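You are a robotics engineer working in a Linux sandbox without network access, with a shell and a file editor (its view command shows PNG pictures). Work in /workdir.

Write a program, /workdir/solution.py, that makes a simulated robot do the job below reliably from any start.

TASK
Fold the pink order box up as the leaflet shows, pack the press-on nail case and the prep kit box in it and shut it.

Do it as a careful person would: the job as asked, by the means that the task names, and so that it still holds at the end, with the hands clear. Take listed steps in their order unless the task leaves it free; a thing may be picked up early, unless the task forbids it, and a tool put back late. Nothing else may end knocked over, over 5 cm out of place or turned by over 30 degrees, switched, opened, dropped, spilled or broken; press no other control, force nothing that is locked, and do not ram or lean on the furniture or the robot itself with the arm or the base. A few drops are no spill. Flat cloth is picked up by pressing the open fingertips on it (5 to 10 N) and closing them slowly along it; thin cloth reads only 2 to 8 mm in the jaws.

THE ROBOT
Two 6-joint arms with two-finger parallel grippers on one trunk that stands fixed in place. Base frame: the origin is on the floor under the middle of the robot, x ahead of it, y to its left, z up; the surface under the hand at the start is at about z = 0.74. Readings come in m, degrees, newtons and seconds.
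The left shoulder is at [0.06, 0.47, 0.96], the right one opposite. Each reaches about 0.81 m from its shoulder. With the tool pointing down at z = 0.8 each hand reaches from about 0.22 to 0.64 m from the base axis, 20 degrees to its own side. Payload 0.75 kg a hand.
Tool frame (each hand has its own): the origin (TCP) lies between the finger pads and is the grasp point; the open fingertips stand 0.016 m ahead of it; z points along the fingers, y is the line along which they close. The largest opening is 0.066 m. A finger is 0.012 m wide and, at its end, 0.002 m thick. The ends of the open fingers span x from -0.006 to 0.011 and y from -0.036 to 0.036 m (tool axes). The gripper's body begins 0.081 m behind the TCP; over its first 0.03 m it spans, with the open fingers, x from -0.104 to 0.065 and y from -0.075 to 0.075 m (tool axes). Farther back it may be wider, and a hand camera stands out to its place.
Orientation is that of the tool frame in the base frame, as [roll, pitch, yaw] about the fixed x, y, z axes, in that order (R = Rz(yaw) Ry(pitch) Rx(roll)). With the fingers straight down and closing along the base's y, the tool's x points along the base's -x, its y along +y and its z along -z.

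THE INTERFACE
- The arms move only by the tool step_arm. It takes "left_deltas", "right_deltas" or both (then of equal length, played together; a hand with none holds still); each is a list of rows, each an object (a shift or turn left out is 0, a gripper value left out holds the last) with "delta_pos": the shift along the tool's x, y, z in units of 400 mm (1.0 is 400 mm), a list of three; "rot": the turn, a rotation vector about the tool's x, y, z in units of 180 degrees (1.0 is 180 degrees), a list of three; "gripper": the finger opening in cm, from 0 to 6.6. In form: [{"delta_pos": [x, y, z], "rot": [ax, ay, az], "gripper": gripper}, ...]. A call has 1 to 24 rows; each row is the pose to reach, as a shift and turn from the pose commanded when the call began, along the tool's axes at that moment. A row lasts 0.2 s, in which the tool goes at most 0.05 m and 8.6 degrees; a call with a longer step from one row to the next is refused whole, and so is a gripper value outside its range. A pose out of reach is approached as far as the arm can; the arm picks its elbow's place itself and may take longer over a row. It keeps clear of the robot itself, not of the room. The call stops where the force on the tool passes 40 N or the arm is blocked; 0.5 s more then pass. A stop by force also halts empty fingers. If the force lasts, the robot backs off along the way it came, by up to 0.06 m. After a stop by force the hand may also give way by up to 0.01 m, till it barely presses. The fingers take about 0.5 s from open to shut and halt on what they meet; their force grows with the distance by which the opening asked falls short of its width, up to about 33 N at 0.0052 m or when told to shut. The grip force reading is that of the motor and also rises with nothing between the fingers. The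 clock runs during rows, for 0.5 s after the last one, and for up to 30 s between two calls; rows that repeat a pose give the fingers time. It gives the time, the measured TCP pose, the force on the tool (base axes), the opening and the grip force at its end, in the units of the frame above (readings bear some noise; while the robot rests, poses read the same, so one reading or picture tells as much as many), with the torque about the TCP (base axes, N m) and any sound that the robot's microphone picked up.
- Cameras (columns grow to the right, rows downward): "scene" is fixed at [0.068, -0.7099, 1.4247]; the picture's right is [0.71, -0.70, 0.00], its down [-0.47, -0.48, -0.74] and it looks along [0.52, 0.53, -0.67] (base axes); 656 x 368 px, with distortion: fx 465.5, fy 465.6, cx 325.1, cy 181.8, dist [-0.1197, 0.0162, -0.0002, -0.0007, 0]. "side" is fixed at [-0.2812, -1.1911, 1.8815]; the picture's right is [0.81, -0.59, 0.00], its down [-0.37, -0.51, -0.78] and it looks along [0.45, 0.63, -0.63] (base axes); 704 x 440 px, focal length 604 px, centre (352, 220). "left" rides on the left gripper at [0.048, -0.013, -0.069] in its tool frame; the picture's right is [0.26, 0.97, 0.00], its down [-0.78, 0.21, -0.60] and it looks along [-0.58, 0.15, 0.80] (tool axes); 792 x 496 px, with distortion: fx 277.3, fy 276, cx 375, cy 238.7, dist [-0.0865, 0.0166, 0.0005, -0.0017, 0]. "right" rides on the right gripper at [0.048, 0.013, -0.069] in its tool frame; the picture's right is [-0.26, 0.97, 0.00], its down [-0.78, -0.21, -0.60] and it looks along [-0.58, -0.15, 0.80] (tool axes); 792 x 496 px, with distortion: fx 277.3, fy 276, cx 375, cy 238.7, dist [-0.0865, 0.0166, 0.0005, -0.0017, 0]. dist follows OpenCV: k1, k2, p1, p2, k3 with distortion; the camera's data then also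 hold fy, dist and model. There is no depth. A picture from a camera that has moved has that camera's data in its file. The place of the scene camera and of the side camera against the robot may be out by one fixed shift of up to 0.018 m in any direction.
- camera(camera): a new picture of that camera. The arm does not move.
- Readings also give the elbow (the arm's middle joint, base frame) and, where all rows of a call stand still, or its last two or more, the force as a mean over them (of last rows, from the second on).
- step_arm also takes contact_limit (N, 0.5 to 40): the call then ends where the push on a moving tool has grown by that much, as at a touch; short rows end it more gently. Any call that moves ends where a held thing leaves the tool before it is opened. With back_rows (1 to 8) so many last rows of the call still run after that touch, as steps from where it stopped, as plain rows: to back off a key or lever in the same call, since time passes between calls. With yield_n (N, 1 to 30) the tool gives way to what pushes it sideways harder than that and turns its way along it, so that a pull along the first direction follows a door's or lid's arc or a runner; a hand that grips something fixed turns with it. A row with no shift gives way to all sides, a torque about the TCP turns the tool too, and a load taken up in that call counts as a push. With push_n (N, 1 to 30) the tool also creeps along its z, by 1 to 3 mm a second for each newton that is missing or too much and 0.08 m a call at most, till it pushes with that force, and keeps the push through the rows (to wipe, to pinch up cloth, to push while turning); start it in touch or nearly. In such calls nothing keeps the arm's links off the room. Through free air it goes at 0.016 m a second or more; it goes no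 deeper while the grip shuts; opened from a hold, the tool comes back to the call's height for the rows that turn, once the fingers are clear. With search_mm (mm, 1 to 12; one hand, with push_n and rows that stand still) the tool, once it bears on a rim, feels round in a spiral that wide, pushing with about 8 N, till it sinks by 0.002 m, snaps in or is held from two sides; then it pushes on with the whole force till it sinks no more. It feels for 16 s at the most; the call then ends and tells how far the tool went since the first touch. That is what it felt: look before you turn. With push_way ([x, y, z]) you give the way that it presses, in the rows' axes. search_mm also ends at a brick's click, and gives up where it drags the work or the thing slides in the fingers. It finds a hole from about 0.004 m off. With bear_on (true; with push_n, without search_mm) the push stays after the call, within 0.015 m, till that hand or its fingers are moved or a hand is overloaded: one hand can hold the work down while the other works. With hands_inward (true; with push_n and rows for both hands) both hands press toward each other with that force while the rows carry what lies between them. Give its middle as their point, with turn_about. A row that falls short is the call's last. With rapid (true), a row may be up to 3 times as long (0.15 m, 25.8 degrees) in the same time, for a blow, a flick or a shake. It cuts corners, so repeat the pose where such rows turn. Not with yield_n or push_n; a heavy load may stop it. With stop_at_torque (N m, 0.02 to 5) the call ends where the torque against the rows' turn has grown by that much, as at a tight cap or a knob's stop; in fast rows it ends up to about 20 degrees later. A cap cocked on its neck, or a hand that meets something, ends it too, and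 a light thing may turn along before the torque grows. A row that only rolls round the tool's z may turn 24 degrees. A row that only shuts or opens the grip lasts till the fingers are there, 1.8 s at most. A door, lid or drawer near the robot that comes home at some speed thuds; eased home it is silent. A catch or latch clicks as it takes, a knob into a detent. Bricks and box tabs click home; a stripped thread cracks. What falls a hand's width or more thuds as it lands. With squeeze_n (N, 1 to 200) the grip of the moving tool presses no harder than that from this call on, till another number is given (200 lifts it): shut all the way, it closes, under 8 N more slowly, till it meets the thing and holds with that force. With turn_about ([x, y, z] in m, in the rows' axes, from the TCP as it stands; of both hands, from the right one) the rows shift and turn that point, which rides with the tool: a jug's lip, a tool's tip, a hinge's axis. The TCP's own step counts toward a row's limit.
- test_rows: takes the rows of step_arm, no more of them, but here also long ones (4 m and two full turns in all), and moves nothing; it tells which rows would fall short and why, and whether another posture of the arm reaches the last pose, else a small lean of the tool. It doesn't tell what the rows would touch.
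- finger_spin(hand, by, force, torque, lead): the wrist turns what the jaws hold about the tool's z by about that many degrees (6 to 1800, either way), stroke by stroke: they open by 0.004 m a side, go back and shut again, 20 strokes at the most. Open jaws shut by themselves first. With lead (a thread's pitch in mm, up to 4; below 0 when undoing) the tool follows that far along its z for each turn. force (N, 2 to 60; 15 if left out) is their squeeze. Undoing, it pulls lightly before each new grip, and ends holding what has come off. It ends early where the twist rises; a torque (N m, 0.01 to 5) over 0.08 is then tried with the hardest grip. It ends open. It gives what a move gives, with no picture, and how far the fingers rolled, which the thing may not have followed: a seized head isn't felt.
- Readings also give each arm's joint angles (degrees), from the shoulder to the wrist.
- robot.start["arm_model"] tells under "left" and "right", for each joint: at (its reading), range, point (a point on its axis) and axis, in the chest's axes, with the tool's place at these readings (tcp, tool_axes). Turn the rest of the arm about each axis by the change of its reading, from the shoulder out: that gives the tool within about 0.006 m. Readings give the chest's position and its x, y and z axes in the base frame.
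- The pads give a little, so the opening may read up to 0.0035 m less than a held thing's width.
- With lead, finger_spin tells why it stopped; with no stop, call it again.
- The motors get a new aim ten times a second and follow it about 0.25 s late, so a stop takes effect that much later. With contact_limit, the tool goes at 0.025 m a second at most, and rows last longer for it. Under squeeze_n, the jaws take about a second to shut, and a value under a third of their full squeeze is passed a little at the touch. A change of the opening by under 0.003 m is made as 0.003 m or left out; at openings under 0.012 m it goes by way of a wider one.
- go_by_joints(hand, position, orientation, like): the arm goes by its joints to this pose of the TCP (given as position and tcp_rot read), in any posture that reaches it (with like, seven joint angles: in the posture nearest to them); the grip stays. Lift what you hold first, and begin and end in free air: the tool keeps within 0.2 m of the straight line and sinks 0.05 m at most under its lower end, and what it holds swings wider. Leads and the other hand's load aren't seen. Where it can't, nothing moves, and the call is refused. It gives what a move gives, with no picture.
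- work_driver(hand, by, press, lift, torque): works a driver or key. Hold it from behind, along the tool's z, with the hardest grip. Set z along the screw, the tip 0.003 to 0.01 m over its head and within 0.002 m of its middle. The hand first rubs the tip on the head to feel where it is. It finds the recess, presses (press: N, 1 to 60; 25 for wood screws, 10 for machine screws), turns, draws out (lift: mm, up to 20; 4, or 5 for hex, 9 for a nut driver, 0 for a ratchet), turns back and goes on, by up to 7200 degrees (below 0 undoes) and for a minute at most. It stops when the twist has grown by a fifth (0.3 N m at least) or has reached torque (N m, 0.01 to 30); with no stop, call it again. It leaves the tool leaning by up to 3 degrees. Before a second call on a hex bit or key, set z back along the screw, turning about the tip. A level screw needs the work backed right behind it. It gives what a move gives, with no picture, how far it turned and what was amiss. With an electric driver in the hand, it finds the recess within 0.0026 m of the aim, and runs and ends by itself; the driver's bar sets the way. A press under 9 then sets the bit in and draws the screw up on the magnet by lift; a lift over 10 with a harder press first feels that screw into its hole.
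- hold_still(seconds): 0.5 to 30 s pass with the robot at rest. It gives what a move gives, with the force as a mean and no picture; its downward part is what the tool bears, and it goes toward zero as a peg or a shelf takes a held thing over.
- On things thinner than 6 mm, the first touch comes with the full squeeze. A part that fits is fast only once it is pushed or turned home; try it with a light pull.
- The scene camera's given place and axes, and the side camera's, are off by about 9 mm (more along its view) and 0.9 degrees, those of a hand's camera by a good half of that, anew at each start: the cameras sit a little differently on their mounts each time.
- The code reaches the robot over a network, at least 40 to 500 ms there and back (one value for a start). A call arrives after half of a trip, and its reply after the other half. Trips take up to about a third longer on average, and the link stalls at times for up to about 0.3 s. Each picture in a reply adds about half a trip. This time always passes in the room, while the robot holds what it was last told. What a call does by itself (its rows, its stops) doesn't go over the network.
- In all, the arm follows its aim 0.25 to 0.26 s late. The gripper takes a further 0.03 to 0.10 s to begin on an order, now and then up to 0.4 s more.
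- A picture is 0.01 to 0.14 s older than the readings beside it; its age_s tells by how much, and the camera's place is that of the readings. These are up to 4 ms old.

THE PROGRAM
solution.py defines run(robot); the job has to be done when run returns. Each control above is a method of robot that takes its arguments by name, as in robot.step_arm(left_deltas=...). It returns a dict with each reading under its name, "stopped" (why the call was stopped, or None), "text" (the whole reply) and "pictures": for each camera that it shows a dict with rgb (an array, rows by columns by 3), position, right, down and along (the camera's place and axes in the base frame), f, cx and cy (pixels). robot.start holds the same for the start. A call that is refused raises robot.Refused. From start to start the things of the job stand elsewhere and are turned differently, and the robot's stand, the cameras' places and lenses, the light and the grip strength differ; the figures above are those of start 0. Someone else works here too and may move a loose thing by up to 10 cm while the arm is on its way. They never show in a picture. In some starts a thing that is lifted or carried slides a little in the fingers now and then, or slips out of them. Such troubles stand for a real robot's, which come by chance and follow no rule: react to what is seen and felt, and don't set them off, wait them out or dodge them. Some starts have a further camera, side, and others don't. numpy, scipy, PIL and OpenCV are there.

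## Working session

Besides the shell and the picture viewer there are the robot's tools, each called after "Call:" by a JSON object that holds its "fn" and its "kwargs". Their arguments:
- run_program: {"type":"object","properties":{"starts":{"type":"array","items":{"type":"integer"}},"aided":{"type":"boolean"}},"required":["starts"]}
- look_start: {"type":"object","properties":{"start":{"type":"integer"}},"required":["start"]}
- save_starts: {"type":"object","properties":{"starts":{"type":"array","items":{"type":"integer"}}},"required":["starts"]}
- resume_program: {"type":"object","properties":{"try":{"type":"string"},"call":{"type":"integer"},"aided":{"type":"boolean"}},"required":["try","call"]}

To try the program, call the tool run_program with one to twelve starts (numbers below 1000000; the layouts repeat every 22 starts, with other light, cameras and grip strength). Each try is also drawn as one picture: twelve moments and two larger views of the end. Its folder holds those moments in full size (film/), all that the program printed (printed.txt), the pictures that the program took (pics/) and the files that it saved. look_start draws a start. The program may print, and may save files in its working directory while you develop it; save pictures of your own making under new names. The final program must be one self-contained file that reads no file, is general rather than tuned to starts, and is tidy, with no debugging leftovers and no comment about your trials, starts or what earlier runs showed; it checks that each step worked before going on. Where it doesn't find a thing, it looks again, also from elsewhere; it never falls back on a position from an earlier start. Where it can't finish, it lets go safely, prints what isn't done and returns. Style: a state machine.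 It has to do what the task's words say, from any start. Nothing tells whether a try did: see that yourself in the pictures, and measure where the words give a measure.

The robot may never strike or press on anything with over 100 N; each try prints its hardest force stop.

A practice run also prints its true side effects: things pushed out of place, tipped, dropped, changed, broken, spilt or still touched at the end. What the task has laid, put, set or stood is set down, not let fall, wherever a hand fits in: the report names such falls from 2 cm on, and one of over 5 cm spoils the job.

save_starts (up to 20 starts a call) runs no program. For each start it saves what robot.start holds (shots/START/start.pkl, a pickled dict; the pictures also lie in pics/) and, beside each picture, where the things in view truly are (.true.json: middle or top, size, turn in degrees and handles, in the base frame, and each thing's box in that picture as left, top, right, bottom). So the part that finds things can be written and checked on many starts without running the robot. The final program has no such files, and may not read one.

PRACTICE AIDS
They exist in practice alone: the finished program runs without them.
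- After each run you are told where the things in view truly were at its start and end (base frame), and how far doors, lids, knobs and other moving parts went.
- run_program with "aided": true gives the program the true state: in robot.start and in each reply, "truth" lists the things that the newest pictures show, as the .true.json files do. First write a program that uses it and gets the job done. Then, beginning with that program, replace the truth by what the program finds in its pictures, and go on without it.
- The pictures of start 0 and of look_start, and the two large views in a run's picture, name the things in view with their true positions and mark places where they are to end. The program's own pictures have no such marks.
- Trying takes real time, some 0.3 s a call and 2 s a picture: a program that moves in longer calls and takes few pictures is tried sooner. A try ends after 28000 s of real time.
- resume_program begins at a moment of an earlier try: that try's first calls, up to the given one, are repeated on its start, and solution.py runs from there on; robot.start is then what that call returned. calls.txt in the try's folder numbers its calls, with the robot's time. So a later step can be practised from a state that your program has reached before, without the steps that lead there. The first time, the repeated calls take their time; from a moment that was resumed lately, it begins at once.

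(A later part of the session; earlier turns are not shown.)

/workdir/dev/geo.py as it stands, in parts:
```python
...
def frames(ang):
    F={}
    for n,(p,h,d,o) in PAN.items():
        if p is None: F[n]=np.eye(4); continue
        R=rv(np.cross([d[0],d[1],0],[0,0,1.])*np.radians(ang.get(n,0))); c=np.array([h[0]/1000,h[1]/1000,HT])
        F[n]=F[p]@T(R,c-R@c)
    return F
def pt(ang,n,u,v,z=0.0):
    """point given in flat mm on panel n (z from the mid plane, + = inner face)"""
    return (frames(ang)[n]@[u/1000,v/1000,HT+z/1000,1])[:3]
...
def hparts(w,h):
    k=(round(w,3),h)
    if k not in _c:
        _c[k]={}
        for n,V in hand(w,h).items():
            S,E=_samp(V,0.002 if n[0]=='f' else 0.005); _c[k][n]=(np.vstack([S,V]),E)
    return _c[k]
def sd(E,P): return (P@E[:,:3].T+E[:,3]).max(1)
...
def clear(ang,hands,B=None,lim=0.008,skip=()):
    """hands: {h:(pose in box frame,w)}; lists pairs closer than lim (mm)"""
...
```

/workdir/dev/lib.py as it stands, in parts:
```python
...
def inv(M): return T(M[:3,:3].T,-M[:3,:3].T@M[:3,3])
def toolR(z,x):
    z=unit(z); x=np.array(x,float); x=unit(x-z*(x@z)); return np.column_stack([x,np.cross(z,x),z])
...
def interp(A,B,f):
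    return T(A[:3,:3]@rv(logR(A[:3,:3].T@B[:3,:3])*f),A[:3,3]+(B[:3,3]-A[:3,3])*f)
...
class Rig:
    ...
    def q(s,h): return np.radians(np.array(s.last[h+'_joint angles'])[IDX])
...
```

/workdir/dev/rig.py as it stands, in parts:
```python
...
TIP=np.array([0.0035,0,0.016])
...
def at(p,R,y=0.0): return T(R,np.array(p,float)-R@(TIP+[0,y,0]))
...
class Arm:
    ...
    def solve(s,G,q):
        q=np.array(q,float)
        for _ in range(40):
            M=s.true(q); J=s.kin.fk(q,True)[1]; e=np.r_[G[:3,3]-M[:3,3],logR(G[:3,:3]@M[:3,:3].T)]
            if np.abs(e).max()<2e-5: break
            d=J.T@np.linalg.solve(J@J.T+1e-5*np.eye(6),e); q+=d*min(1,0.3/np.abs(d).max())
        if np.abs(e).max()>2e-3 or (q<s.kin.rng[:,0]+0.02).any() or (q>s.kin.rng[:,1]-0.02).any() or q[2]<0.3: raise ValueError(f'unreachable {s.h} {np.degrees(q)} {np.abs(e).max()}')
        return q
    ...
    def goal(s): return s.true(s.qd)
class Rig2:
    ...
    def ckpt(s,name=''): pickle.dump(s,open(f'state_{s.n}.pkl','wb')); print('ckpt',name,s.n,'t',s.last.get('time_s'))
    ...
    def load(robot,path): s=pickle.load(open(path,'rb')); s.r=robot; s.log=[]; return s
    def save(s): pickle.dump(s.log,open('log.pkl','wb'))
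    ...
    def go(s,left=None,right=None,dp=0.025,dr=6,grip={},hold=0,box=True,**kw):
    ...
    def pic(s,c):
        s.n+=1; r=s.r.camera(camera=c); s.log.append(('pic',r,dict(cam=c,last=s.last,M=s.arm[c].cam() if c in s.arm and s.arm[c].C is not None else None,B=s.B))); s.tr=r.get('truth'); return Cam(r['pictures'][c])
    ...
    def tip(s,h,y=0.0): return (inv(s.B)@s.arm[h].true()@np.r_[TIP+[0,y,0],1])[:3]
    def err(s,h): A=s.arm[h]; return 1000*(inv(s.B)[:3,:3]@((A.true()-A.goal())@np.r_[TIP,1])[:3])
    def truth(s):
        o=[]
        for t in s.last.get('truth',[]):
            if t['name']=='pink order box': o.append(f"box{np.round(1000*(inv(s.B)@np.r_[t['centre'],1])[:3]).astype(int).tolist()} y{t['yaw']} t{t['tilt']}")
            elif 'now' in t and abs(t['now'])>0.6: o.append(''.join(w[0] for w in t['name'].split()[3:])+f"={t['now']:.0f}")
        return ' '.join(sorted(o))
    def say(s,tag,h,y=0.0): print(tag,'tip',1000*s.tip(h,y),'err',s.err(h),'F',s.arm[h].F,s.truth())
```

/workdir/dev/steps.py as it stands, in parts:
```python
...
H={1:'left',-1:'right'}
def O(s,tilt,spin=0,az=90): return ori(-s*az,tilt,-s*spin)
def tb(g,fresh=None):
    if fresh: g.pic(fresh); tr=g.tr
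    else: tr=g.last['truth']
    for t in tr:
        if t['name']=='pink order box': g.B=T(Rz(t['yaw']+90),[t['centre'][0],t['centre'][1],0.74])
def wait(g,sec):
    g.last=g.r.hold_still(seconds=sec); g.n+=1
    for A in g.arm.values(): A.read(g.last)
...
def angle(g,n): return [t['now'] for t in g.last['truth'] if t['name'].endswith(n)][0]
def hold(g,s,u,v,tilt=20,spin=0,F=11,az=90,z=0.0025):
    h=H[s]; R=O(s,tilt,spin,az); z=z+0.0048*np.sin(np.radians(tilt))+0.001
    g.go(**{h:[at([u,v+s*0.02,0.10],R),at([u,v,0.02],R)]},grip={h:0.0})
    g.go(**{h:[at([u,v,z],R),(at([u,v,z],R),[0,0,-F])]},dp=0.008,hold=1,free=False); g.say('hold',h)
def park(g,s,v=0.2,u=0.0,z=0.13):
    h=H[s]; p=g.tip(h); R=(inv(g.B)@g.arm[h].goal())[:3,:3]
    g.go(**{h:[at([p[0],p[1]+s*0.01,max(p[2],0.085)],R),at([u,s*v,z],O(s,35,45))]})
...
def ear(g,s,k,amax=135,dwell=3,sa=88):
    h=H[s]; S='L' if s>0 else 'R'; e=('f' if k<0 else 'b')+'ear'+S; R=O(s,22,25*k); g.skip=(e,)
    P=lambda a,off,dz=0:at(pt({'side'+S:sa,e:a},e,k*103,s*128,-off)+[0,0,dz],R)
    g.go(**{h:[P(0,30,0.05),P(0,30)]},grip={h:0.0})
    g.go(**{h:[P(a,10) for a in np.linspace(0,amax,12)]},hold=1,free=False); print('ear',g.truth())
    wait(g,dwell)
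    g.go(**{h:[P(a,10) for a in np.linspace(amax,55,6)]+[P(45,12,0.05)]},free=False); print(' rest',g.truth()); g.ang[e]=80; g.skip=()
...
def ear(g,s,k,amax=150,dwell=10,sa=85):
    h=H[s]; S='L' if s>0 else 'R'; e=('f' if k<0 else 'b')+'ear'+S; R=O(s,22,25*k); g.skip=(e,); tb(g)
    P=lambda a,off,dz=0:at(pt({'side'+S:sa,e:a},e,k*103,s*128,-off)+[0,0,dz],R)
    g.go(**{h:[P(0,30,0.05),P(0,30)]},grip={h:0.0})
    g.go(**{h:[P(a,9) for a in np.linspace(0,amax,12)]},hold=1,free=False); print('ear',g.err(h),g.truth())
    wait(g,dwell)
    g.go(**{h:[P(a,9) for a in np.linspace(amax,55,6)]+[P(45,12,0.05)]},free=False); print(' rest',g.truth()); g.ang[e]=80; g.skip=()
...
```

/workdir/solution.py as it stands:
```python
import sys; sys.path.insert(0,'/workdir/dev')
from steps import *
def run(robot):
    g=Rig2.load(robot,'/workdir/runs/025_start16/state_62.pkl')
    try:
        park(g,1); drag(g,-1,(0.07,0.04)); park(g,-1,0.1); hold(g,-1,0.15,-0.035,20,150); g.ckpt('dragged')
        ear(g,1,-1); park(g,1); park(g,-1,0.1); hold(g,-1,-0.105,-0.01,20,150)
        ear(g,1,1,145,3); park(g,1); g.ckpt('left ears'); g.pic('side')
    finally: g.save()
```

```bash
cd /workdir; sed -i 's/hold(g,-1,0.15,-0.035,20,150)/hold(g,-1,0.14,-0.015,28,150,az=65)/' solution.py; python3 dev/dry.py 2>&1 | grep -v 'front=1$'| tail -12
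```

```text
run6/drag91 rf+:back=1 rf-:back=1
run6/hold19 rrail:sideR=1 rf+:lid=1 rf-:lid=1 rrail:bearR=2
run7/ear109 rf+:lid=1 rf-:lid=1 rrail:sideR=1 rrail:bearR=2
run7/ear110 rf+:lid=1 rf-:lid=1 rrail:sideR=1 rrail:bearR=2
run7/ear112 rf+:lid=1 rf-:lid=1 rrail:sideR=1 rrail:bearR=2 lf+:sideL=2
run7/ear115 lf+:sideL=2 rf+:lid=1 rf-:lid=1 rrail:sideR=1 rrail:bearR=2
run7/ear116 rf+:lid=1 rf-:lid=1 rrail:sideR=1 rrail:bearR=2
run7/ear117 rf+:lid=1 rf-:lid=1 rrail:sideR=1 rrail:bearR=2
run7/park22 rf+:lid=1 rf-:lid=1 rrail:sideR=1 rrail:bearR=2
run8/ear112 rf+:front=1 rf-:front=1 lf-:sideL=2
```

Call:
{"fn": "resume_program", "kwargs": {"try": "runs/025_start16", "call": 62, "aided": true}}

```text
start 16: the program ran to its end; ended at 275 s after 32 calls; force stops 0; side effects: order box front is still touched; picture: runs/027_start16/film.png
truly, at the start (base frame, m): pink order box middle [0.321, -0.055, 0.741], turned -88.0 degrees; press-on nail case middle [0.287, 0.24, 0.754], turned -87.0 degrees; pink order box inside top [0.323, -0.055, 0.743], turned -88.0 degrees; prep kit box middle [0.361, 0.24, 0.754], turned -95.0 degrees; pink order box back wall middle [0.416, -0.052, 0.741], turned to -0.0 degrees (shut 90.0, open 0.0); pink order box right side middle [0.325, -0.17, 0.741], turned to -0.0 degrees (shut 90.0, open 0.0); pink order box right back ear middle [0.417, -0.167, 0.741], turned to 0.0 degrees (shut 90.0, open 0.0); pink order box front wall middle [0.226, -0.058, 0.741], turned to -0.0 degrees (shut 90.0, open 0.0); pink order box right front ear middle [0.232, -0.173, 0.741], turned to -0.0 degrees (shut 90.0, open 0.0); pink order box left side middle [0.317, 0.06, 0.741], turned to -0.0 degrees (shut 90.0, open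 0.0); pink order box wall top middle [0.194, -0.059, 0.741], turned to -0.0 degrees (shut 90.0, open 0.0); pink order box left back ear middle [0.41, 0.063, 0.741], turned to 0.0 degrees (shut 90.0, open 0.0); pink order box lid middle [0.506, -0.049, 0.741], turned to -0.0 degrees (shut 90.0, open 0.0); pink order box inner wall middle [0.162, -0.06, 0.741], turned to -0.0 degrees (shut 90.0, open 0.0); pink order box left front ear middle [0.225, 0.057, 0.741], turned to -0.0 degrees (shut 90.0, open 0.0); pink order box right lid wing middle [0.512, -0.152, 0.741], turned to 0.0 degrees (shut 90.0, open 0.0)
truly, at the end (base frame, m): pink order box middle [0.37, -0.023, 0.742], turned -90.0 degrees; press-on nail case middle [0.287, 0.24, 0.754], turned -87.0 degrees; pink order box inside top [0.372, -0.023, 0.743], turned -90.0 degrees; prep kit box middle [0.361, 0.24, 0.754], turned -95.0 degrees; pink order box front wall middle [0.275, -0.023, 0.741], turned to 0.1 degrees (shut 90.0, open 0.0); pink order box wall top middle [0.243, -0.023, 0.741], turned to 0.1 degrees (shut 90.0, open 0.0); pink order box inner wall middle [0.212, -0.023, 0.742], turned to -0.0 degrees (shut 90.0, open 0.0); pink order box right front ear middle [0.277, -0.114, 0.77], turned to -0.4 degrees (shut 90.0, open 0.0); pink order box left front ear middle [0.304, 0.037, 0.773], turned to 84.4 degrees (shut 90.0, open 0.0); pink order box right side middle [0.37, -0.113, 0.77], turned to 82.9 degrees (shut 90.0, open 0.0); pink order box left side middle [0.37, 0.066, 0.77], turned to 83.3 degrees (shut 90.0, open 0.0); order board middle [0.325, 0.24, 0.743], turned -90.0 degrees; pink order box left back ear middle [0.437, 0.037, 0.774], turned to 83.8 degrees (shut 90.0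, open 0.0); pink order box back wall middle [0.466, -0.024, 0.742], turned to -0.5 degrees (shut 90.0, open 0.0); pink order box right back ear middle [0.463, -0.114, 0.77], turned to -0.4 degrees (shut 90.0, open 0.0); pink order box left lid wing middle [0.559, 0.079, 0.742], turned to 0.1 degrees (shut 90.0, open 0.0)
truly, parts that move: pink order box back wall turns from 90 (shut) to 0 (open) degrees: -0 at the start, -1.5 to -0 on the way, -0.5 at the end; pink order box right side turns from 90 (shut) to 0 (open) degrees: -0 at the start, -0 to 83.2 on the way, 82.9 at the end; pink order box right back ear turns from 90 (shut) to 0 (open) degrees: 0 at the start, -0.4 to 0 on the way, -0.4 at the end; pink order box front wall turns from 90 (shut) to 0 (open) degrees: -0 at the start, -0 to 1.8 on the way, 0.1 at the end; pink order box right front ear turns from 90 (shut) to 0 (open) degrees: -0 at the start, -0.4 to -0 on the way, -0.4 at the end; pink order box left side turns from 90 (shut) to 0 (open) degrees: -0 at the start, -0 to 86 on the way, 83.3 at the end; pink order box wall top turns from 90 (shut) to 0 (open) degrees: -0 at the start, -0 to 0.1 on the way, 0.1 at the end; pink order box left back ear turns from 90 (shut) to 0 (open) degrees: 0 at the start, -0.9 to 145.6 on the way, 83.8 at the end
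drag [59. 35.] box[0, 0, 1] y-89.0 t0 ls=82 rs=83 [  6.6 -10.7   6.1]
hold tip [138.5 -14.7   6.2] err [-1.5  0.3  0.4] F [ 4.3  3.8 15.7] box[-2, -3, 2] y-89.0 t0 ls=82 rs=83
ckpt dragged 68 t 191.5
ear
  [-0.4 -0.6 -0.9] box[0, 0, 2] y-89.0 t0 lfe=30 ls=86
  [ 0.7 -0.8  0.7] box[0, 0, 2] y-89.0 t0 lfe=88 ls=84
  [3.6 1.  0.1] box[0, 0, 2] y-89.0 t0 bw=-1 lfe=145 ls=83 rs=83
 rest box[0, 0, 2] y-89.0 t0 bw=-2 l=1 lfe=84 ls=83
hold tip [-104.2   -8.9    6.6] err [0.8 1.1 1.5] F [ 4.2  9.1 13.2] box[-5, -4, 2] y-90.0 t0 lfe=84 ls=83 rs=83
ear
  [-1.4  1.2 -3.1] box[1, -1, 4] y-90.0 t2 bw=-1 fw=2 lbe=29 lfe=84 ls=86 rs=83
  [ 0.2  4.4 -5.8] box[0, 0, 2] y-90.0 t1 bw=-1 lbe=91 lfe=84 ls=84 rs=83
  [ 3.   5.  -5.4] box[0, 0, 2] y-90.0 t1 bw=-1 lbe=146 lfe=84 ls=82 rs=83
 rest box[0, 0, 2] y-90.0 t0 lbe=84 lfe=84 ls=83 rs=83
ckpt left ears 93 t 274.0
```

```bash
cd /workdir; cat >> dev/steps.py <<'E'
def carry(g,s,x,y,yaw,u=0.0,lift=0.002):
    h=H[s]; tb(g); S='side'+h[0].upper(); g.skip=(S,); sa=angle(g,h+' side') if g.r else 83
    F=frames({S:sa})[S]; R=toolR(-F[:3,:3]@[0,s,0],[-1,0,0]); P=lambda dz:at(pt({S:sa},S,u,s*(86.5+34))+[0,0,dz],R)
    g.go(**{h:[P(0.06),P(0)]},grip={h:0.025},hold=1)
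    g.go(**{h:P(0)},grip={h:0.0},hold=4,squeeze_n=15,free=False)
    B0=g.B.copy(); B1=T(Rz(yaw),[x,y,0.74])
    g.go(**{h:[interp(B0,B1,f)@P(lift) for f in np.linspace(0,1,20)]+[B1@P(0)]},box=False,hold=1,dr=4,free=False); g.B=B1
    g.go(**{h:P(0)},grip={h:0.025},hold=3,free=False); g.go(**{h:P(0.06)}); print('carried',g.truth()); g.skip=()
def away(g,s,y=0.2,x=0.33,z=0.90):
    h=H[s]; G=g.arm[h].goal(); p=(G@np.r_[TIP,1])[:3]
    g.go(**{h:[T(None,[0,s*0.01,max(0,0.83-p[2])])@G,at([x,s*y,z],O(s,25,60))]},box=False)
E
cat > solution.py <<'E'
import sys; sys.path.insert(0,'/workdir/dev')
from steps import *
def run(robot):
    g=Rig2.load(robot,'/workdir/runs/027_start16/state_93.pkl')
    try:
        park(g,-1); hold(g,1,-0.105,0.01,20,150); ear(g,-1,1,135,0.5); park(g,-1)
        park(g,1,0.1); hold(g,1,0.13,0.012,22,150,az=70); ear(g,-1,-1,125,10); park(g,1); g.ckpt('ears')
        carry(g,-1,0.335,-0.07,-90); away(g,-1); g.pic('side'); tb(g); g.ckpt('turned')
    finally: g.save()
E
python3 dev/dry.py 2>&1 | sed -E 's/[lr]f[+-]:(front|lid)=[01]//g' | grep =
```

```text
run6/park22 rrail:slab=3   lf-:fearL=0 lrail:slab=-5
run6/hold18 lrail:slab=-4
run6/hold19 lf-:fearL=0 lrail:slab=-5  
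run6/ear109   lf-:fearL=0 lrail:slab=-5
run6/ear110   lf-:fearL=0 lrail:slab=-5
run6/ear112   lf-:fearL=0 lrail:slab=-5
run6/ear115   lf-:fearL=0 lrail:slab=-5
run6/ear116   lf-:fearL=0 lrail:slab=-5
run6/ear117   lf-:fearL=0 lrail:slab=-5
run7/park22 lrail:slab=-2
run7/hold19 lf+:back=4  lf-:back=5  lrail:sideL=5
run7/ear109 lf+:back=4  lf-:back=5  lrail:sideL=5
run7/ear110 lf+:back=4  lf-:back=5  lrail:sideL=5
run7/ear112 lf+:back=4  lf-:back=5  lrail:sideL=5
run7/ear115 lf+:back=4  lf-:back=5  lrail:sideL=5
run7/ear116 lf+:back=4  lf-:back=5  lrail:sideL=5
run7/ear117 lf+:back=4  lf-:back=5  lrail:sideL=5
run8/carry124 rf+:fearR=-1 rf-:fearR=2 rrail:slab=1
run8/carry125 rrail:slab=1
```

```bash
cd /workdir; sed -i 's/hold(g,1,-0.105,0.01,20,150)/hold(g,1,-0.105,0.005,17,100)/; s/carry(g,-1,0.335/park(g,-1); carry(g,-1,0.345/' solution.py; python3 dev/dry.py 2>&1 | sed -E 's/[lr]f[+-]:(front|lid)=[01]//g' | grep = | grep -v ear11
```

```text
run6/park22 rrail:slab=3 lf+:front=2 lf-:front=2
run6/hold19 lf+:front=2 lf-:front=2
run6/ear109 lf+:front=2 lf-:front=2
run7/hold19 lf+:back=4  lf-:back=5  lrail:sideL=5
run7/ear109 lf+:back=4  lf-:back=5  lrail:sideL=5
run8/carry124 rf+:fearR=-1 rf-:fearR=2 rrail:slab=1
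run8/carry125 rrail:slab=1
```

Call:
{"fn": "resume_program", "kwargs": {"try": "runs/027_start16", "call": 93, "aided": true}}

```text
start 16: the program ran to its end; ended at 393 s after 38 calls; force stops 0; side effects: none; picture: runs/028_start16/film.png
truly, at the start (base frame, m): pink order box middle [0.321, -0.055, 0.741], turned -88.0 degrees; press-on nail case middle [0.287, 0.24, 0.754], turned -87.0 degrees; pink order box inside top [0.323, -0.055, 0.743], turned -88.0 degrees; prep kit box middle [0.361, 0.24, 0.754], turned -95.0 degrees; pink order box back wall middle [0.416, -0.052, 0.741], turned to -0.0 degrees (shut 90.0, open 0.0); pink order box right side middle [0.325, -0.17, 0.741], turned to -0.0 degrees (shut 90.0, open 0.0); pink order box right back ear middle [0.417, -0.167, 0.741], turned to 0.0 degrees (shut 90.0, open 0.0); pink order box front wall middle [0.226, -0.058, 0.741], turned to -0.0 degrees (shut 90.0, open 0.0); pink order box right front ear middle [0.232, -0.173, 0.741], turned to -0.0 degrees (shut 90.0, open 0.0); pink order box left side middle [0.317, 0.06, 0.741], turned to -0.0 degrees (shut 90.0, open 0.0); pink order box wall top middle [0.194, -0.059, 0.741], turned to -0.0 degrees (shut 90.0, open 0.0); pink order box left back ear middle [0.41, 0.063, 0.741], turned to 0.0 degrees (shut 90.0, open 0.0); pink order box lid middle [0.506, -0.049, 0.741], turned to -0.0 degrees (shut 90.0, open 0.0); pink order box inner wall middle [0.162, -0.06, 0.741], turned to -0.0 degrees (shut 90.0, open 0.0); pink order box left front ear middle [0.225, 0.057, 0.741], turned to -0.0 degrees (shut 90.0, open 0.0); pink order box right lid wing middle [0.512, -0.152, 0.741], turned to 0.0 degrees (shut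 90.0, open 0.0)
truly, at the end (base frame, m): pink order box middle [0.345, -0.07, 0.742], turned -180.0 degrees; press-on nail case middle [0.287, 0.24, 0.754], turned -87.0 degrees; pink order box inside top [0.345, -0.072, 0.743], turned -180.0 degrees; prep kit box middle [0.361, 0.24, 0.754], turned -95.0 degrees; order board middle [0.325, 0.24, 0.743], turned -90.0 degrees; pink order box right back ear middle [0.283, -0.142, 0.773], turned to 74.1 degrees (shut 90.0, open 0.0); pink order box inner wall middle [0.344, 0.088, 0.742], turned to -0.0 degrees (shut 90.0, open 0.0); pink order box left back ear middle [0.406, -0.136, 0.773], turned to 83.7 degrees (shut 90.0, open 0.0); pink order box back wall middle [0.345, -0.166, 0.742], turned to -0.1 degrees (shut 90.0, open 0.0); pink order box lid middle [0.345, -0.256, 0.742], turned to 0.1 degrees (shut 90.0, open 0.0); pink order box wall top middle [0.344, 0.057, 0.742], turned to 0.1 degrees (shut 90.0, open 0.0); pink order box right lid wing middle [0.242, -0.259, 0.742], turned to 0.1 degrees (shut 90.0, open 0.0); pink order box right side middle [0.255, -0.071, 0.77], turned to 83.5 degrees (shut 90.0, open 0.0); pink order box front wall middle [0.345, 0.025, 0.742], turned to 0.4 degrees (shut 90.0, open 0.0); pink order box left lid wing middle [0.449, -0.258, 0.742], turned to 0.4 degrees (shut 90.0, open 0.0); pink order box lid flap middle [0.346, -0.341, 0.742], turned to 0.0 degrees (shut 90.0, open 0.0)
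truly, parts that move: pink order box back wall turns from 90 (shut) to 0 (open) degrees: -0 at the start, -1.5 to -0 on the way, -0.1 at the end; pink order box right side turns from 90 (shut) to 0 (open) degrees: -0 at the start, -0 to 86.6 on the way, 83.5 at the end; pink order box right back ear turns from 90 (shut) to 0 (open) degrees: 0 at the start, -0.4 to 135.2 on the way, 74.1 at the end; pink order box front wall turns from 90 (shut) to 0 (open) degrees: -0 at the start, -0 to 1.8 on the way, 0.4 at the end; pink order box right front ear turns from 90 (shut) to 0 (open) degrees: -0 at the start, -0.4 to 124.9 on the way, 73.8 at the end; pink order box left side turns from 90 (shut) to 0 (open) degrees: -0 at the start, -0 to 86 on the way, 83 at the end; pink order box wall top turns from 90 (shut) to 0 (open) degrees: -0 at the start, -0 to 0.1 on the way, 0.1 at the end; pink order box left back ear turns from 90 (shut) to 0 (open) degrees: 0 at the start, -0.9 to 145.6 on the way, 83.7 at the end
hold tip [-103.7    5.9    4.9] err [1.3 0.9 0. ] F [  6.  -10.1  15.7] box[-1, -3, 2] y-90.0 t0 lbe=84 lfe=84 ls=83 rs=83
ear
  [-0.3 -1.  -1.6] box[0, 0, 2] y-90.0 t0 lbe=84 lfe=84 ls=83 rbe=29 rs=87
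  [ 2.3 -0.8 -2.6] box[0, 1, 1] y-89.0 t0 lbe=84 lfe=84 ls=83 rbe=89 rs=86
  [ 2.7 -0.8 -0.9] box[0, 0, 2] y-90.0 t1 bw=-1 lbe=84 lfe=84 ls=83 rbe=135 rs=86
 rest box[0, 0, 2] y-90.0 t0 lbe=84 lfe=84 ls=83 rbe=74 rs=83
hold tip [129.1  11.8   5.2] err [-0.9 -0.2 -0.1] F [ 1.2 -1.5 13.7] box[-3, 5, 2] y-90.0 t0 lbe=84 lfe=84 ls=83 rbe=74 rs=83
ear
  [ 0.8 -0.2  0. ] box[0, 0, 2] y-90.0 t0 lbe=84 lfe=84 rbe=74 rfe=30 rs=86
  [1.4 0.  0.3] box[0, 0, 2] y-90.0 t0 lbe=84 lfe=84 rbe=74 rfe=90 rs=85
  [ 2.1 -0.4  0.5] box[0, 0, 2] y-90.0 t0 lbe=84 lfe=84 rbe=74 rfe=125 rs=85
 rest box[0, 0, 2] y-90.0 t0 lbe=84 lfe=84 rbe=74 rfe=74 rs=84
ckpt ears 122 t 364.4
carried box[0, 0, 2] y-180.0 t0 lbe=84 lfe=84 ls=83 rbe=74 rfe=74 rs=84
ckpt turned 131 t 392.1
```

```bash
cd /workdir; cat >> dev/steps.py <<'E'
def angs(g,*n): return '/'.join(f'{angle(g,k):.0f}' for k in n) if g.r else ''
def hold2(g,s,u,v,tilt,spin,az,F=11):
    h=H[s]; R=O(s,tilt,spin,az); z=0.0035+0.0048*np.sin(np.radians(tilt)); tb(g)
    g.go(**{h:[at([u,v,0.10],R),at([u,v,0.02],R)]},grip={h:0.0})
    g.go(**{h:[at([u,v,z],R),(at([u,v,z],R),[0,0,-F])]},dp=0.008,hold=1,free=False); g.say('hold',h)
def edge(g,s,E,n,az,names,N=7,zs=(8,16,24,32,40),tilt=10,pull=0.008):
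    h=H[s]; R=O(s,tilt,90,az); y=s*0.015; e=np.array([E[0],E[1],0])/1000; n=np.array([n[0],n[1],0.]); tb(g); Z=np.array([0,0,1.])
    P=lambda d,z: at(e+n*d+[0,0,z],R,y)
    g.go(**{h:[P(-0.02,0.07),P(-0.015,0.02),P(-0.009,0.008)]},grip={h:0.03},hold=1)
    g.go(**{h:P(-0.008,-0.002)},dp=0.004,hold=1,free=False); q=g.tip(h,y); z0=max(q[2],0.001); o=[f'{(q-e)@n*1000:.1f} z{z0*1000:.1f}']
    g.go(**{h:P(0.007,z0)},dp=0.004,hold=1,free=False); q=g.tip(h,y); d=(q-e)@n; o+=[f'{d*1000:.1f} z{q[2]*1000:.1f}|']
    for z in np.array(zs)/1000:
        dd=d+pull*(z/0.04)**2; g.go(**{h:(P(dd,z0+z),n*N+Z*min(2,z*100))},dp=0.0025,free=False); q=g.tip(h,y); o.append(f'{angs(g,*names)}({(q-e)@n*1000:.0f},{(q[2]-z0)*1000:.0f})')
    g.go(**{h:[P(dd,z0+z),P(-0.015,z0+z)]},dp=0.006,free=False)
    print(*o,'rest',angs(g,*names),g.truth().split(' t')[0]); return z0
FW=('front wall','wall top','inner wall'); BW=('back wall','box lid','lid flap')
E
cat > solution.py <<'E'
import sys; sys.path.insert(0,'/workdir/dev')
from steps import *
def run(robot):
    g=Rig2.load(robot,'/workdir/runs/028_start16/state_131.pkl')
    try:
        hold2(g,-1,0.0,0,12,170,180); g.ckpt('held'); g.skip=('front','top','inner')
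        edge(g,1,(-186,0),(1,0),0,FW); g.ckpt('lifted'); g.pic('left')
    finally: g.save()
E
python3 dev/dry.py 2>&1 | grep = 
```

```text
(no output)
```

Call:
{"fn": "resume_program", "kwargs": {"try": "runs/028_start16", "call": 131, "aided": true}}

```text
start 16: the program ran to its end; ended at 419 s after 12 calls; force stops 0; side effects: order box is still touched; picture: runs/029_start16/film.png
truly, at the start (base frame, m): pink order box middle [0.321, -0.055, 0.741], turned -88.0 degrees; press-on nail case middle [0.287, 0.24, 0.754], turned -87.0 degrees; pink order box inside top [0.323, -0.055, 0.743], turned -88.0 degrees; prep kit box middle [0.361, 0.24, 0.754], turned -95.0 degrees; pink order box back wall middle [0.416, -0.052, 0.741], turned to -0.0 degrees (shut 90.0, open 0.0); pink order box right side middle [0.325, -0.17, 0.741], turned to -0.0 degrees (shut 90.0, open 0.0); pink order box right back ear middle [0.417, -0.167, 0.741], turned to 0.0 degrees (shut 90.0, open 0.0); pink order box front wall middle [0.226, -0.058, 0.741], turned to -0.0 degrees (shut 90.0, open 0.0); pink order box right front ear middle [0.232, -0.173, 0.741], turned to -0.0 degrees (shut 90.0, open 0.0); pink order box left side middle [0.317, 0.06, 0.741], turned to -0.0 degrees (shut 90.0, open 0.0); pink order box wall top middle [0.194, -0.059, 0.741], turned to -0.0 degrees (shut 90.0, open 0.0); pink order box left back ear middle [0.41, 0.063, 0.741], turned to 0.0 degrees (shut 90.0, open 0.0); pink order box lid middle [0.506, -0.049, 0.741], turned to -0.0 degrees (shut 90.0, open 0.0); pink order box inner wall middle [0.162, -0.06, 0.741], turned to -0.0 degrees (shut 90.0, open 0.0); pink order box left front ear middle [0.225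, 0.057, 0.741], turned to -0.0 degrees (shut 90.0, open 0.0); pink order box right lid wing middle [0.512, -0.152, 0.741], turned to 0.0 degrees (shut 90.0, open 0.0)
truly, at the end (base frame, m): pink order box middle [0.345, -0.07, 0.741], turned -180.0 degrees; press-on nail case middle [0.287, 0.24, 0.754], turned -87.0 degrees; pink order box inside top [0.345, -0.072, 0.743], turned -180.0 degrees; prep kit box middle [0.361, 0.24, 0.754], turned -95.0 degrees; pink order box inner wall middle [0.344, 0.088, 0.742], turned to -0.1 degrees (shut 90.0, open 0.0); pink order box wall top middle [0.344, 0.057, 0.742], turned to -0.4 degrees (shut 90.0, open 0.0); pink order box left back ear middle [0.406, -0.137, 0.773], turned to 83.7 degrees (shut 90.0, open 0.0); pink order box left side middle [0.435, -0.07, 0.77], turned to 83.0 degrees (shut 90.0, open 0.0); pink order box back wall middle [0.345, -0.166, 0.741], turned to 0.0 degrees (shut 90.0, open 0.0); pink order box right back ear middle [0.283, -0.142, 0.773], turned to 74.1 degrees (shut 90.0, open 0.0); pink order box right side middle [0.255, -0.071, 0.77], turned to 83.5 degrees (shut 90.0, open 0.0); pink order box left front ear middle [0.405, -0.004, 0.773], turned to 84.4 degrees (shut 90.0, open 0.0); pink order box right front ear middle [0.283, 0.001, 0.773], turned to 73.8 degrees (shut 90.0, open 0.0); pink order box front wall middle [0.344, 0.025, 0.742], turned to 0.3 degrees (shut 90.0, open 0.0); order board middle [0.325, 0.24, 0.743], turned -90.0 degrees; pink order box lid middle [0.345, -0.256, 0.742], turned to -0.0 degrees (shut 90.0, open 0.0)
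truly, parts that move: pink order box back wall turns from 90 (shut) to 0 (open) degrees: -0 at the start, -0.9 to -0 on the way, 0 at the end; pink order box right side turns from 90 (shut) to 0 (open) degrees: -0 at the start, -0 to 86.6 on the way, 83.5 at the end; pink order box right back ear turns from 90 (shut) to 0 (open) degrees: 0 at the start, -0.4 to 135.2 on the way, 74.1 at the end; pink order box front wall turns from 90 (shut) to 0 (open) degrees: -0 at the start, -0 to 9.8 on the way, 0.3 at the end; pink order box right front ear turns from 90 (shut) to 0 (open) degrees: -0 at the start, -0.4 to 124.9 on the way, 73.8 at the end; pink order box left side turns from 90 (shut) to 0 (open) degrees: -0 at the start, -0 to 83.3 on the way, 83 at the end; pink order box wall top turns from 90 (shut) to 0 (open) degrees: -0 at the start, -0.4 to 12.4 on the way, -0.4 at the end; pink order box left back ear turns from 90 (shut) to 0 (open) degrees: 0 at the start, 0 to 83.8 on the way, 83.7 at the end
hold tip [0.8 1.4 5.4] err [0.8 1.4 0.9] F [ 4.8  2.6 17.7] box[0, 0, 1] y-180.0 t0 lbe=84 lfe=84 ls=83 rbe=74 rfe=74 rs=84
ckpt held 133 t 400.1
-7.4 z1.5 1.4 z1.7| 3/1/1(2,6) 4/4/4(3,15) 6/7/7(5,25) 7/10/9(7,33) 10/12/12(12,42) rest 0/-0/-0 box[0, 0, 1] y-180.0
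ckpt lifted 142 t 417.9
```

```bash
cd /workdir; cat >> dev/steps.py <<'E'
def fw(a,psi): return {'front':a,'top':psi/2,'inner':psi/2}
def chain_lift(g,s,pan,E,n,az,names,angf,amax=24,N=6,tilt=10,v=0):
    h=H[s]; R=O(s,tilt,90,az); y=s*0.015; e=np.array([E[0],E[1],0])/1000; n=np.array([n[0],n[1],0.]); tb(g); Z=np.array([0,0,1.])
    P=lambda d,z: at(e+n*d+[0,0,z],R,y)
    g.go(**{h:[P(-0.02,0.07),P(-0.015,0.02),P(-0.009,0.008)]},grip={h:0.03},hold=1)
    g.go(**{h:P(-0.008,-0.002)},dp=0.004,hold=1,free=False); q=g.tip(h,y); z0=max(q[2],0.001); o=[f'{(q-e)@n*1000:.1f} z{z0*1000:.1f}']
    g.go(**{h:P(0.007,z0)},dp=0.004,hold=1,free=False); q=g.tip(h,y); d=(q-e)@n; o+=[f'{d*1000:.1f} z{q[2]*1000:.1f}|']
    def W(a,N=N,out=0):
        A=angf(a); b=np.radians(sum(A.values())-min(22,2*a+8)); return (at(pt(A,pan,*E)+Z*(z0-0.00125)+n*(d-out),O(s,tilt,90,az),y),N*(n*np.cos(b)-Z*np.sin(b)))
    for a0,a1 in((0,.3),(.3,.6),(.6,.8),(.8,1)):
        g.go(**{h:[W(a) for a in np.linspace(a0,a1,4)[1:]*amax]},dp=0.004,free=False); o.append(angs(g,*names))
    g.go(**{h:[W(amax,0),W(amax,0,0.015)]},dp=0.006,free=False)
    print(*o,'rest',angs(g,*names),g.truth().split(' t')[0]); return z0
def fw2(a,psi,t,v=0,d=42,z0=0.0): return at(pt(fw(a,psi),'inner',-130.3-d,v,-1.25)+[0,0,z0],O(1,t,90,0),0.015)
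def fw3(a,psi,t,w,v=0,d=40,off=2.5): return at(pt(fw(a,psi),'inner',-130.3-d,v,-off),O(1,t,90,0),-w/2)
E
cat > dev/s1.py <<'E'
import sys; sys.path.insert(0,'/workdir/dev')
from steps import *
import geo
g=pickle.load(open('runs/028_start16/state_131.pkl','rb'))
base={'sideL':83,'sideR':83,'fearL':84,'fearR':84,'bearL':84,'bearR':84}
for vw in(0,30):
    W=[(fw2(90,60,45,vw),0.03),(fw2(90,105,45,vw),0.03),(fw3(90,90,20,0.066,vw),0.066)]
    HL=[np.vstack([S[::2]@G[:3,:3].T+G[:3,3] for n,(S,E) in geo.hparts(w,'left').items()]) for G,w in W]
    res=[]
    for u in (25,35):
      for v in(0,-20,-35):
        for tilt,az in((0,180),(8,180),(15,180),(10,135),(10,90)):
          for spin in(0,45,90,135,170,-135):
            Hh=at([u/1000,v/1000,0.005],O(-1,tilt,spin,az))
            try: g.arm['right'].solve(g.B@Hh,g.arm['right'].q+np.radians([0,0,0,0,0,(spin+az-180-60)*0.9]))
            except ValueError: continue
            m1=min([30]+[x for ps in(60,90,105) for x in geo.clear({**base,**fw(90,ps)},{'right':(Hh,0.0)},g.B,lim=0.03,skip=('table','base')).values()])
            if m1<5: continue
            I=inv(Hh); m=[round(min(1000*geo.sd(E2,S@I[:3,:3].T+I[:3,3]).min() for S2,E2 in geo.hparts(0.0,'right').values())) for S in HL]
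            res.append((round(min(min(m),m1+10)),m,float(m1),u,v,tilt,az,spin))
    print(vw)
    for r in sorted(res)[::-1][:6]: print(r)
E
time python3 dev/s1.py
```

```text
0
(11, [17, 11, 18], 7.6, 35, 0, 15, 180, 135)
(8, [12, 8, 14], 9.4, 35, 0, 15, 180, 45)
(5, [11, 5, 11], 7.5, 25, 0, 15, 180, 135)
(3, [5, 3, 8], 9.7, 25, 0, 15, 180, 45)
(3, [3, 3, 11], 5.9, 35, 0, 15, 180, 170)
(1, [4, 1, 1], 5.8, 35, 0, 8, 180, 45)
30
(4, [9, 4, 10], 5.9, 35, 0, 15, 180, 170)
(1, [6, 1, 3], 6.1, 25, 0, 15, 180, 170)
(-2, [-2, 1, 5], 7.6, 35, 0, 15, 180, 135)
(-7, [0, -1, -7], 9.4, 35, 0, 15, 180, 45)
(-7, [-7, -2, 3], 6.9, 35, 0, 15, 180, 90)
(-8, [-8, -4, -1], 7.5, 25, 0, 15, 180, 135)
real	0m21.836s
user	0m25.595s
sys	0m0.416s
```

```bash
cd /workdir; cat > solution.py <<'E'
import sys; sys.path.insert(0,'/workdir/dev')
from steps import *
def run(robot):
    g=Rig2.load(robot,'/workdir/runs/028_start16/state_131.pkl')
    try:
        hold2(g,-1,0.033,0,15,135,180,F=14); g.skip=('front','top','inner')
        z0=chain_lift(g,1,'inner',(-186,0),(1,0),0,FW,lambda a:fw(a,min(1.6*a,20))); g.ckpt('lifted')
        L=lambda u,z,t:at([u,0,z],O(1,t,90,0),0.015)
        g.go(left=[L(-0.2,0.03,25),L(-0.197,z0+0.001,32)],hold=1)
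        g.go(left=[L(-0.186,z0+0.001,32),L(-0.179,z0+0.002,32),fw2(8,5,32),fw2(15,8,32),fw2(30,12,32)],dp=0.006,hold=1,free=False); print('under',g.err('left'),g.truth())
        if g.r and angle(g,'front wall')<15: return
        for P in([(45,14,35),(60,16,38)],[(75,19,42),(90,22,45)],[(90,35,45),(90,50,45),(90,65,45)],[(90,80,45),(90,92,45),(90,105,45)]):
            g.go(left=[fw2(*p) for p in P],dp=0.012,hold=1,free=False); print(g.err('left'),g.truth())
        g.ckpt('over'); g.pic('side'); wait(g,3)
        g.go(left=[fw2(*p) for p in((90,80,45),(80,60,45),(60,50,45),(45,45,45),(35,35,45))],free=False); print('rest',g.truth()); g.ckpt('rest')
    finally: g.save()
E
python3 dev/dry.py 2>&1 | grep = 
```

```text
(no output)
```

Call:
{"fn": "resume_program", "kwargs": {"try": "runs/028_start16", "call": 131, "aided": true}}

```text
start 16: the program ran to its end; ended at 437 s after 19 calls; force stops 0; side effects: order box is still touched; order box inner is still touched; picture: runs/030_start16/film.png
truly, at the start (base frame, m): pink order box middle [0.321, -0.055, 0.741], turned -88.0 degrees; press-on nail case middle [0.287, 0.24, 0.754], turned -87.0 degrees; pink order box inside top [0.323, -0.055, 0.743], turned -88.0 degrees; prep kit box middle [0.361, 0.24, 0.754], turned -95.0 degrees; pink order box back wall middle [0.416, -0.052, 0.741], turned to -0.0 degrees (shut 90.0, open 0.0); pink order box right side middle [0.325, -0.17, 0.741], turned to -0.0 degrees (shut 90.0, open 0.0); pink order box right back ear middle [0.417, -0.167, 0.741], turned to 0.0 degrees (shut 90.0, open 0.0); pink order box front wall middle [0.226, -0.058, 0.741], turned to -0.0 degrees (shut 90.0, open 0.0); pink order box right front ear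 middle [0.232, -0.173, 0.741], turned to -0.0 degrees (shut 90.0, open 0.0); pink order box left side middle [0.317, 0.06, 0.741], turned to -0.0 degrees (shut 90.0, open 0.0); pink order box wall top middle [0.194, -0.059, 0.741], turned to -0.0 degrees (shut 90.0, open 0.0); pink order box left back ear middle [0.41, 0.063, 0.741], turned to 0.0 degrees (shut 90.0, open 0.0); pink order box lid middle [0.506, -0.049, 0.741], turned to -0.0 degrees (shut 90.0, open 0.0); pink order box inner wall middle [0.162, -0.06, 0.741], turned to -0.0 degrees (shut 90.0, open 0.0); pink order box left front ear middle [0.225, 0.057, 0.741], turned to -0.0 degrees (shut 90.0, open 0.0); pink order box right lid wing middle [0.512, -0.152, 0.741], turned to 0.0 degrees (shut 90.0, open 0.0)
truly, at the end (base frame, m): pink order box middle [0.344, -0.071, 0.741], turned -180.0 degrees; press-on nail case middle [0.287, 0.24, 0.754], turned -87.0 degrees; pink order box inside top [0.344, -0.072, 0.743], turned -180.0 degrees; prep kit box middle [0.361, 0.24, 0.754], turned -95.0 degrees; pink order box inner wall middle [0.344, 0.044, 0.812], turned to 28.1 degrees (shut 90.0, open 0.0); pink order box back wall middle [0.345, -0.166, 0.741], turned to 0.0 degrees (shut 90.0, open 0.0); pink order box wall top middle [0.344, 0.042, 0.78], turned to 22.8 degrees (shut 90.0, open 0.0); pink order box left back ear middle [0.406, -0.137, 0.774], turned to 83.7 degrees (shut 90.0, open 0.0); pink order box right back ear middle [0.282, -0.142, 0.774], turned to 74.1 degrees (shut 90.0, open 0.0); pink order box front wall middle [0.344, 0.018, 0.76], turned to 39.0 degrees (shut 90.0, open 0.0); pink order box left side middle [0.435, -0.07, 0.77], turned to 81.7 degrees (shut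 90.0, open 0.0); pink order box right side middle [0.254, -0.071, 0.77], turned to 81.5 degrees (shut 90.0, open 0.0); pink order box left front ear middle [0.406, -0.005, 0.774], turned to 86.3 degrees (shut 90.0, open 0.0); pink order box right front ear middle [0.282, -0.001, 0.774], turned to 76.1 degrees (shut 90.0, open 0.0); pink order box lid middle [0.345, -0.256, 0.742], turned to -0.0 degrees (shut 90.0, open 0.0); pink order box left lid wing middle [0.448, -0.259, 0.742], turned to 0.4 degrees (shut 90.0, open 0.0)
truly, parts that move: pink order box back wall turns from 90 (shut) to 0 (open) degrees: -0 at the start, -0.1 to -0 on the way, 0 at the end; pink order box right side turns from 90 (shut) to 0 (open) degrees: -0 at the start, -0 to 83.5 on the way, 81.5 at the end; pink order box right back ear turns from 90 (shut) to 0 (open) degrees: 0 at the start, 0 to 74.1 on the way, 74.1 at the end; pink order box front wall turns from 90 (shut) to 0 (open) degrees: -0 at the start, -0 to 93.3 on the way, 39 at the end; pink order box right front ear turns from 90 (shut) to 0 (open) degrees: -0 at the start, -0 to 106.8 on the way, 76.1 at the end; pink order box left side turns from 90 (shut) to 0 (open) degrees: -0 at the start, -0 to 83 on the way, 81.7 at the end; pink order box wall top turns from 90 (shut) to 0 (open) degrees: -0 at the start, -0.7 to 43.3 on the way, 22.8 at the end; pink order box left back ear turns from 90 (shut) to 0 (open) degrees: 0 at the start, 0 to 83.7 on the way, 83.7 at the end
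hold tip [34.   1.   5.3] err [1.  1.  0.6] F [ 8.2  5.7 15.1] box[0, 0, 1] y-180.0 t0 lbe=84 lfe=84 ls=83 rbe=74 rfe=74 rs=84
-7.5 z1.6 1.3 z1.5| 8/6/6 14/10/10 18/12/11 21/13/12 rest 4/-1/-0 box[1, -1, 1] y-180.0
ckpt lifted 141 t 416.1
under [-1.2 -1.9 -5. ] box[1, -1, 1] y-180.0 t0 fw=27 iw=7 lbe=84 lfe=84 ls=83 rbe=74 rfe=74 rs=84 wt=8
[-1.7 -1.5 -3.4] box[1, -1, 1] y-180.0 t0 fw=59 iw=7 lbe=84 lfe=84 ls=83 rbe=74 rfe=80 rs=77 wt=8
[-3.   2.4 -2.2] box[1, -1, 1] y-180.0 t0 fw=91 iw=8 lbe=84 lfe=95 ls=82 rbe=74 rfe=93 rs=76 wt=10
[-1.7  3.   1.7] box[1, -1, 1] y-180.0 t0 fw=93 iw=13 lbe=84 lfe=115 ls=82 rbe=74 rfe=105 rs=78 wt=43
[ 1.7  4.3 13.2] box[1, -1, 1] y-180.0 t0 fw=93 iw=51 lbe=84 lfe=112 ls=82 rbe=74 rfe=107 rs=80 wt=37
ckpt over 147 t 430.2
rest box[1, -1, 1] y-180.0 t0 fw=39 iw=29 lbe=84 lfe=86 ls=82 rbe=74 rfe=76 rs=82 wt=23
ckpt rest 150 t 437.1
```

```bash
cd /workdir; cat >> dev/steps.py <<'E'
def snd(g): return [f'{k}:{v}' for k,v in g.last.items() if 'sound' in k or 'heard' in k or 'microph' in k] if g.r else ''
E
cat > solution.py <<'E'
import sys; sys.path.insert(0,'/workdir/dev')
from steps import *
def run(robot):
    g=Rig2.load(robot,'/workdir/runs/030_start16/state_150.pkl')
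    try:
        tb(g); g.skip=('front','top','inner')
        g.go(left=[fw2(20,35,45),fw3(25,50,20,0.066)],grip={'left':0.03}); print(g.truth())
        g.go(left=fw3(28,50,20,0.066),grip={'left':0.066},hold=2)
        for P in([(45,50),(60,55),(75,62)],[(86,72),(88,85)],[(88,95)]):
            g.go(left=[fw3(a,p,20,0.066) for a,p in P],dp=0.012,hold=1,free=False); print(g.err('left'),g.truth())
        G=g.arm['right'].goal(); g.go(right=[G,T(None,[0,0,0.03])@G,T(None,[0,-0.05,0.10])@G],box=False); print('holder off',g.truth()); g.ckpt('A')
        for ul,z,t in((-21,50,10),(-26,38,0),(-34,28,0),(-45,22,0),(-59,20,0)):
            w=(ul+68.5)/1000/np.cos(np.radians(t))
            g.go(left=at([ul/1000,0,z/1000],O(1,t,90,0),-w/2),grip={'left':w if w>0.012 else 0},dp=0.004,hold=2,free=False,squeeze_n=200); print(g.err('left'),g.arm['left'].w,g.truth(),snd(g))
        g.pic('side'); wait(g,2); print(g.truth(),snd(g)); g.ckpt('squeezed')
        G=inv(g.B)@g.arm['left'].goal(); g.go(left=G,grip={'left':0.03},hold=3); print(g.truth(),snd(g))
    finally: g.save()
E
python3 dev/dry.py 2>&1 | grep = 
```

```text
(no output)
```

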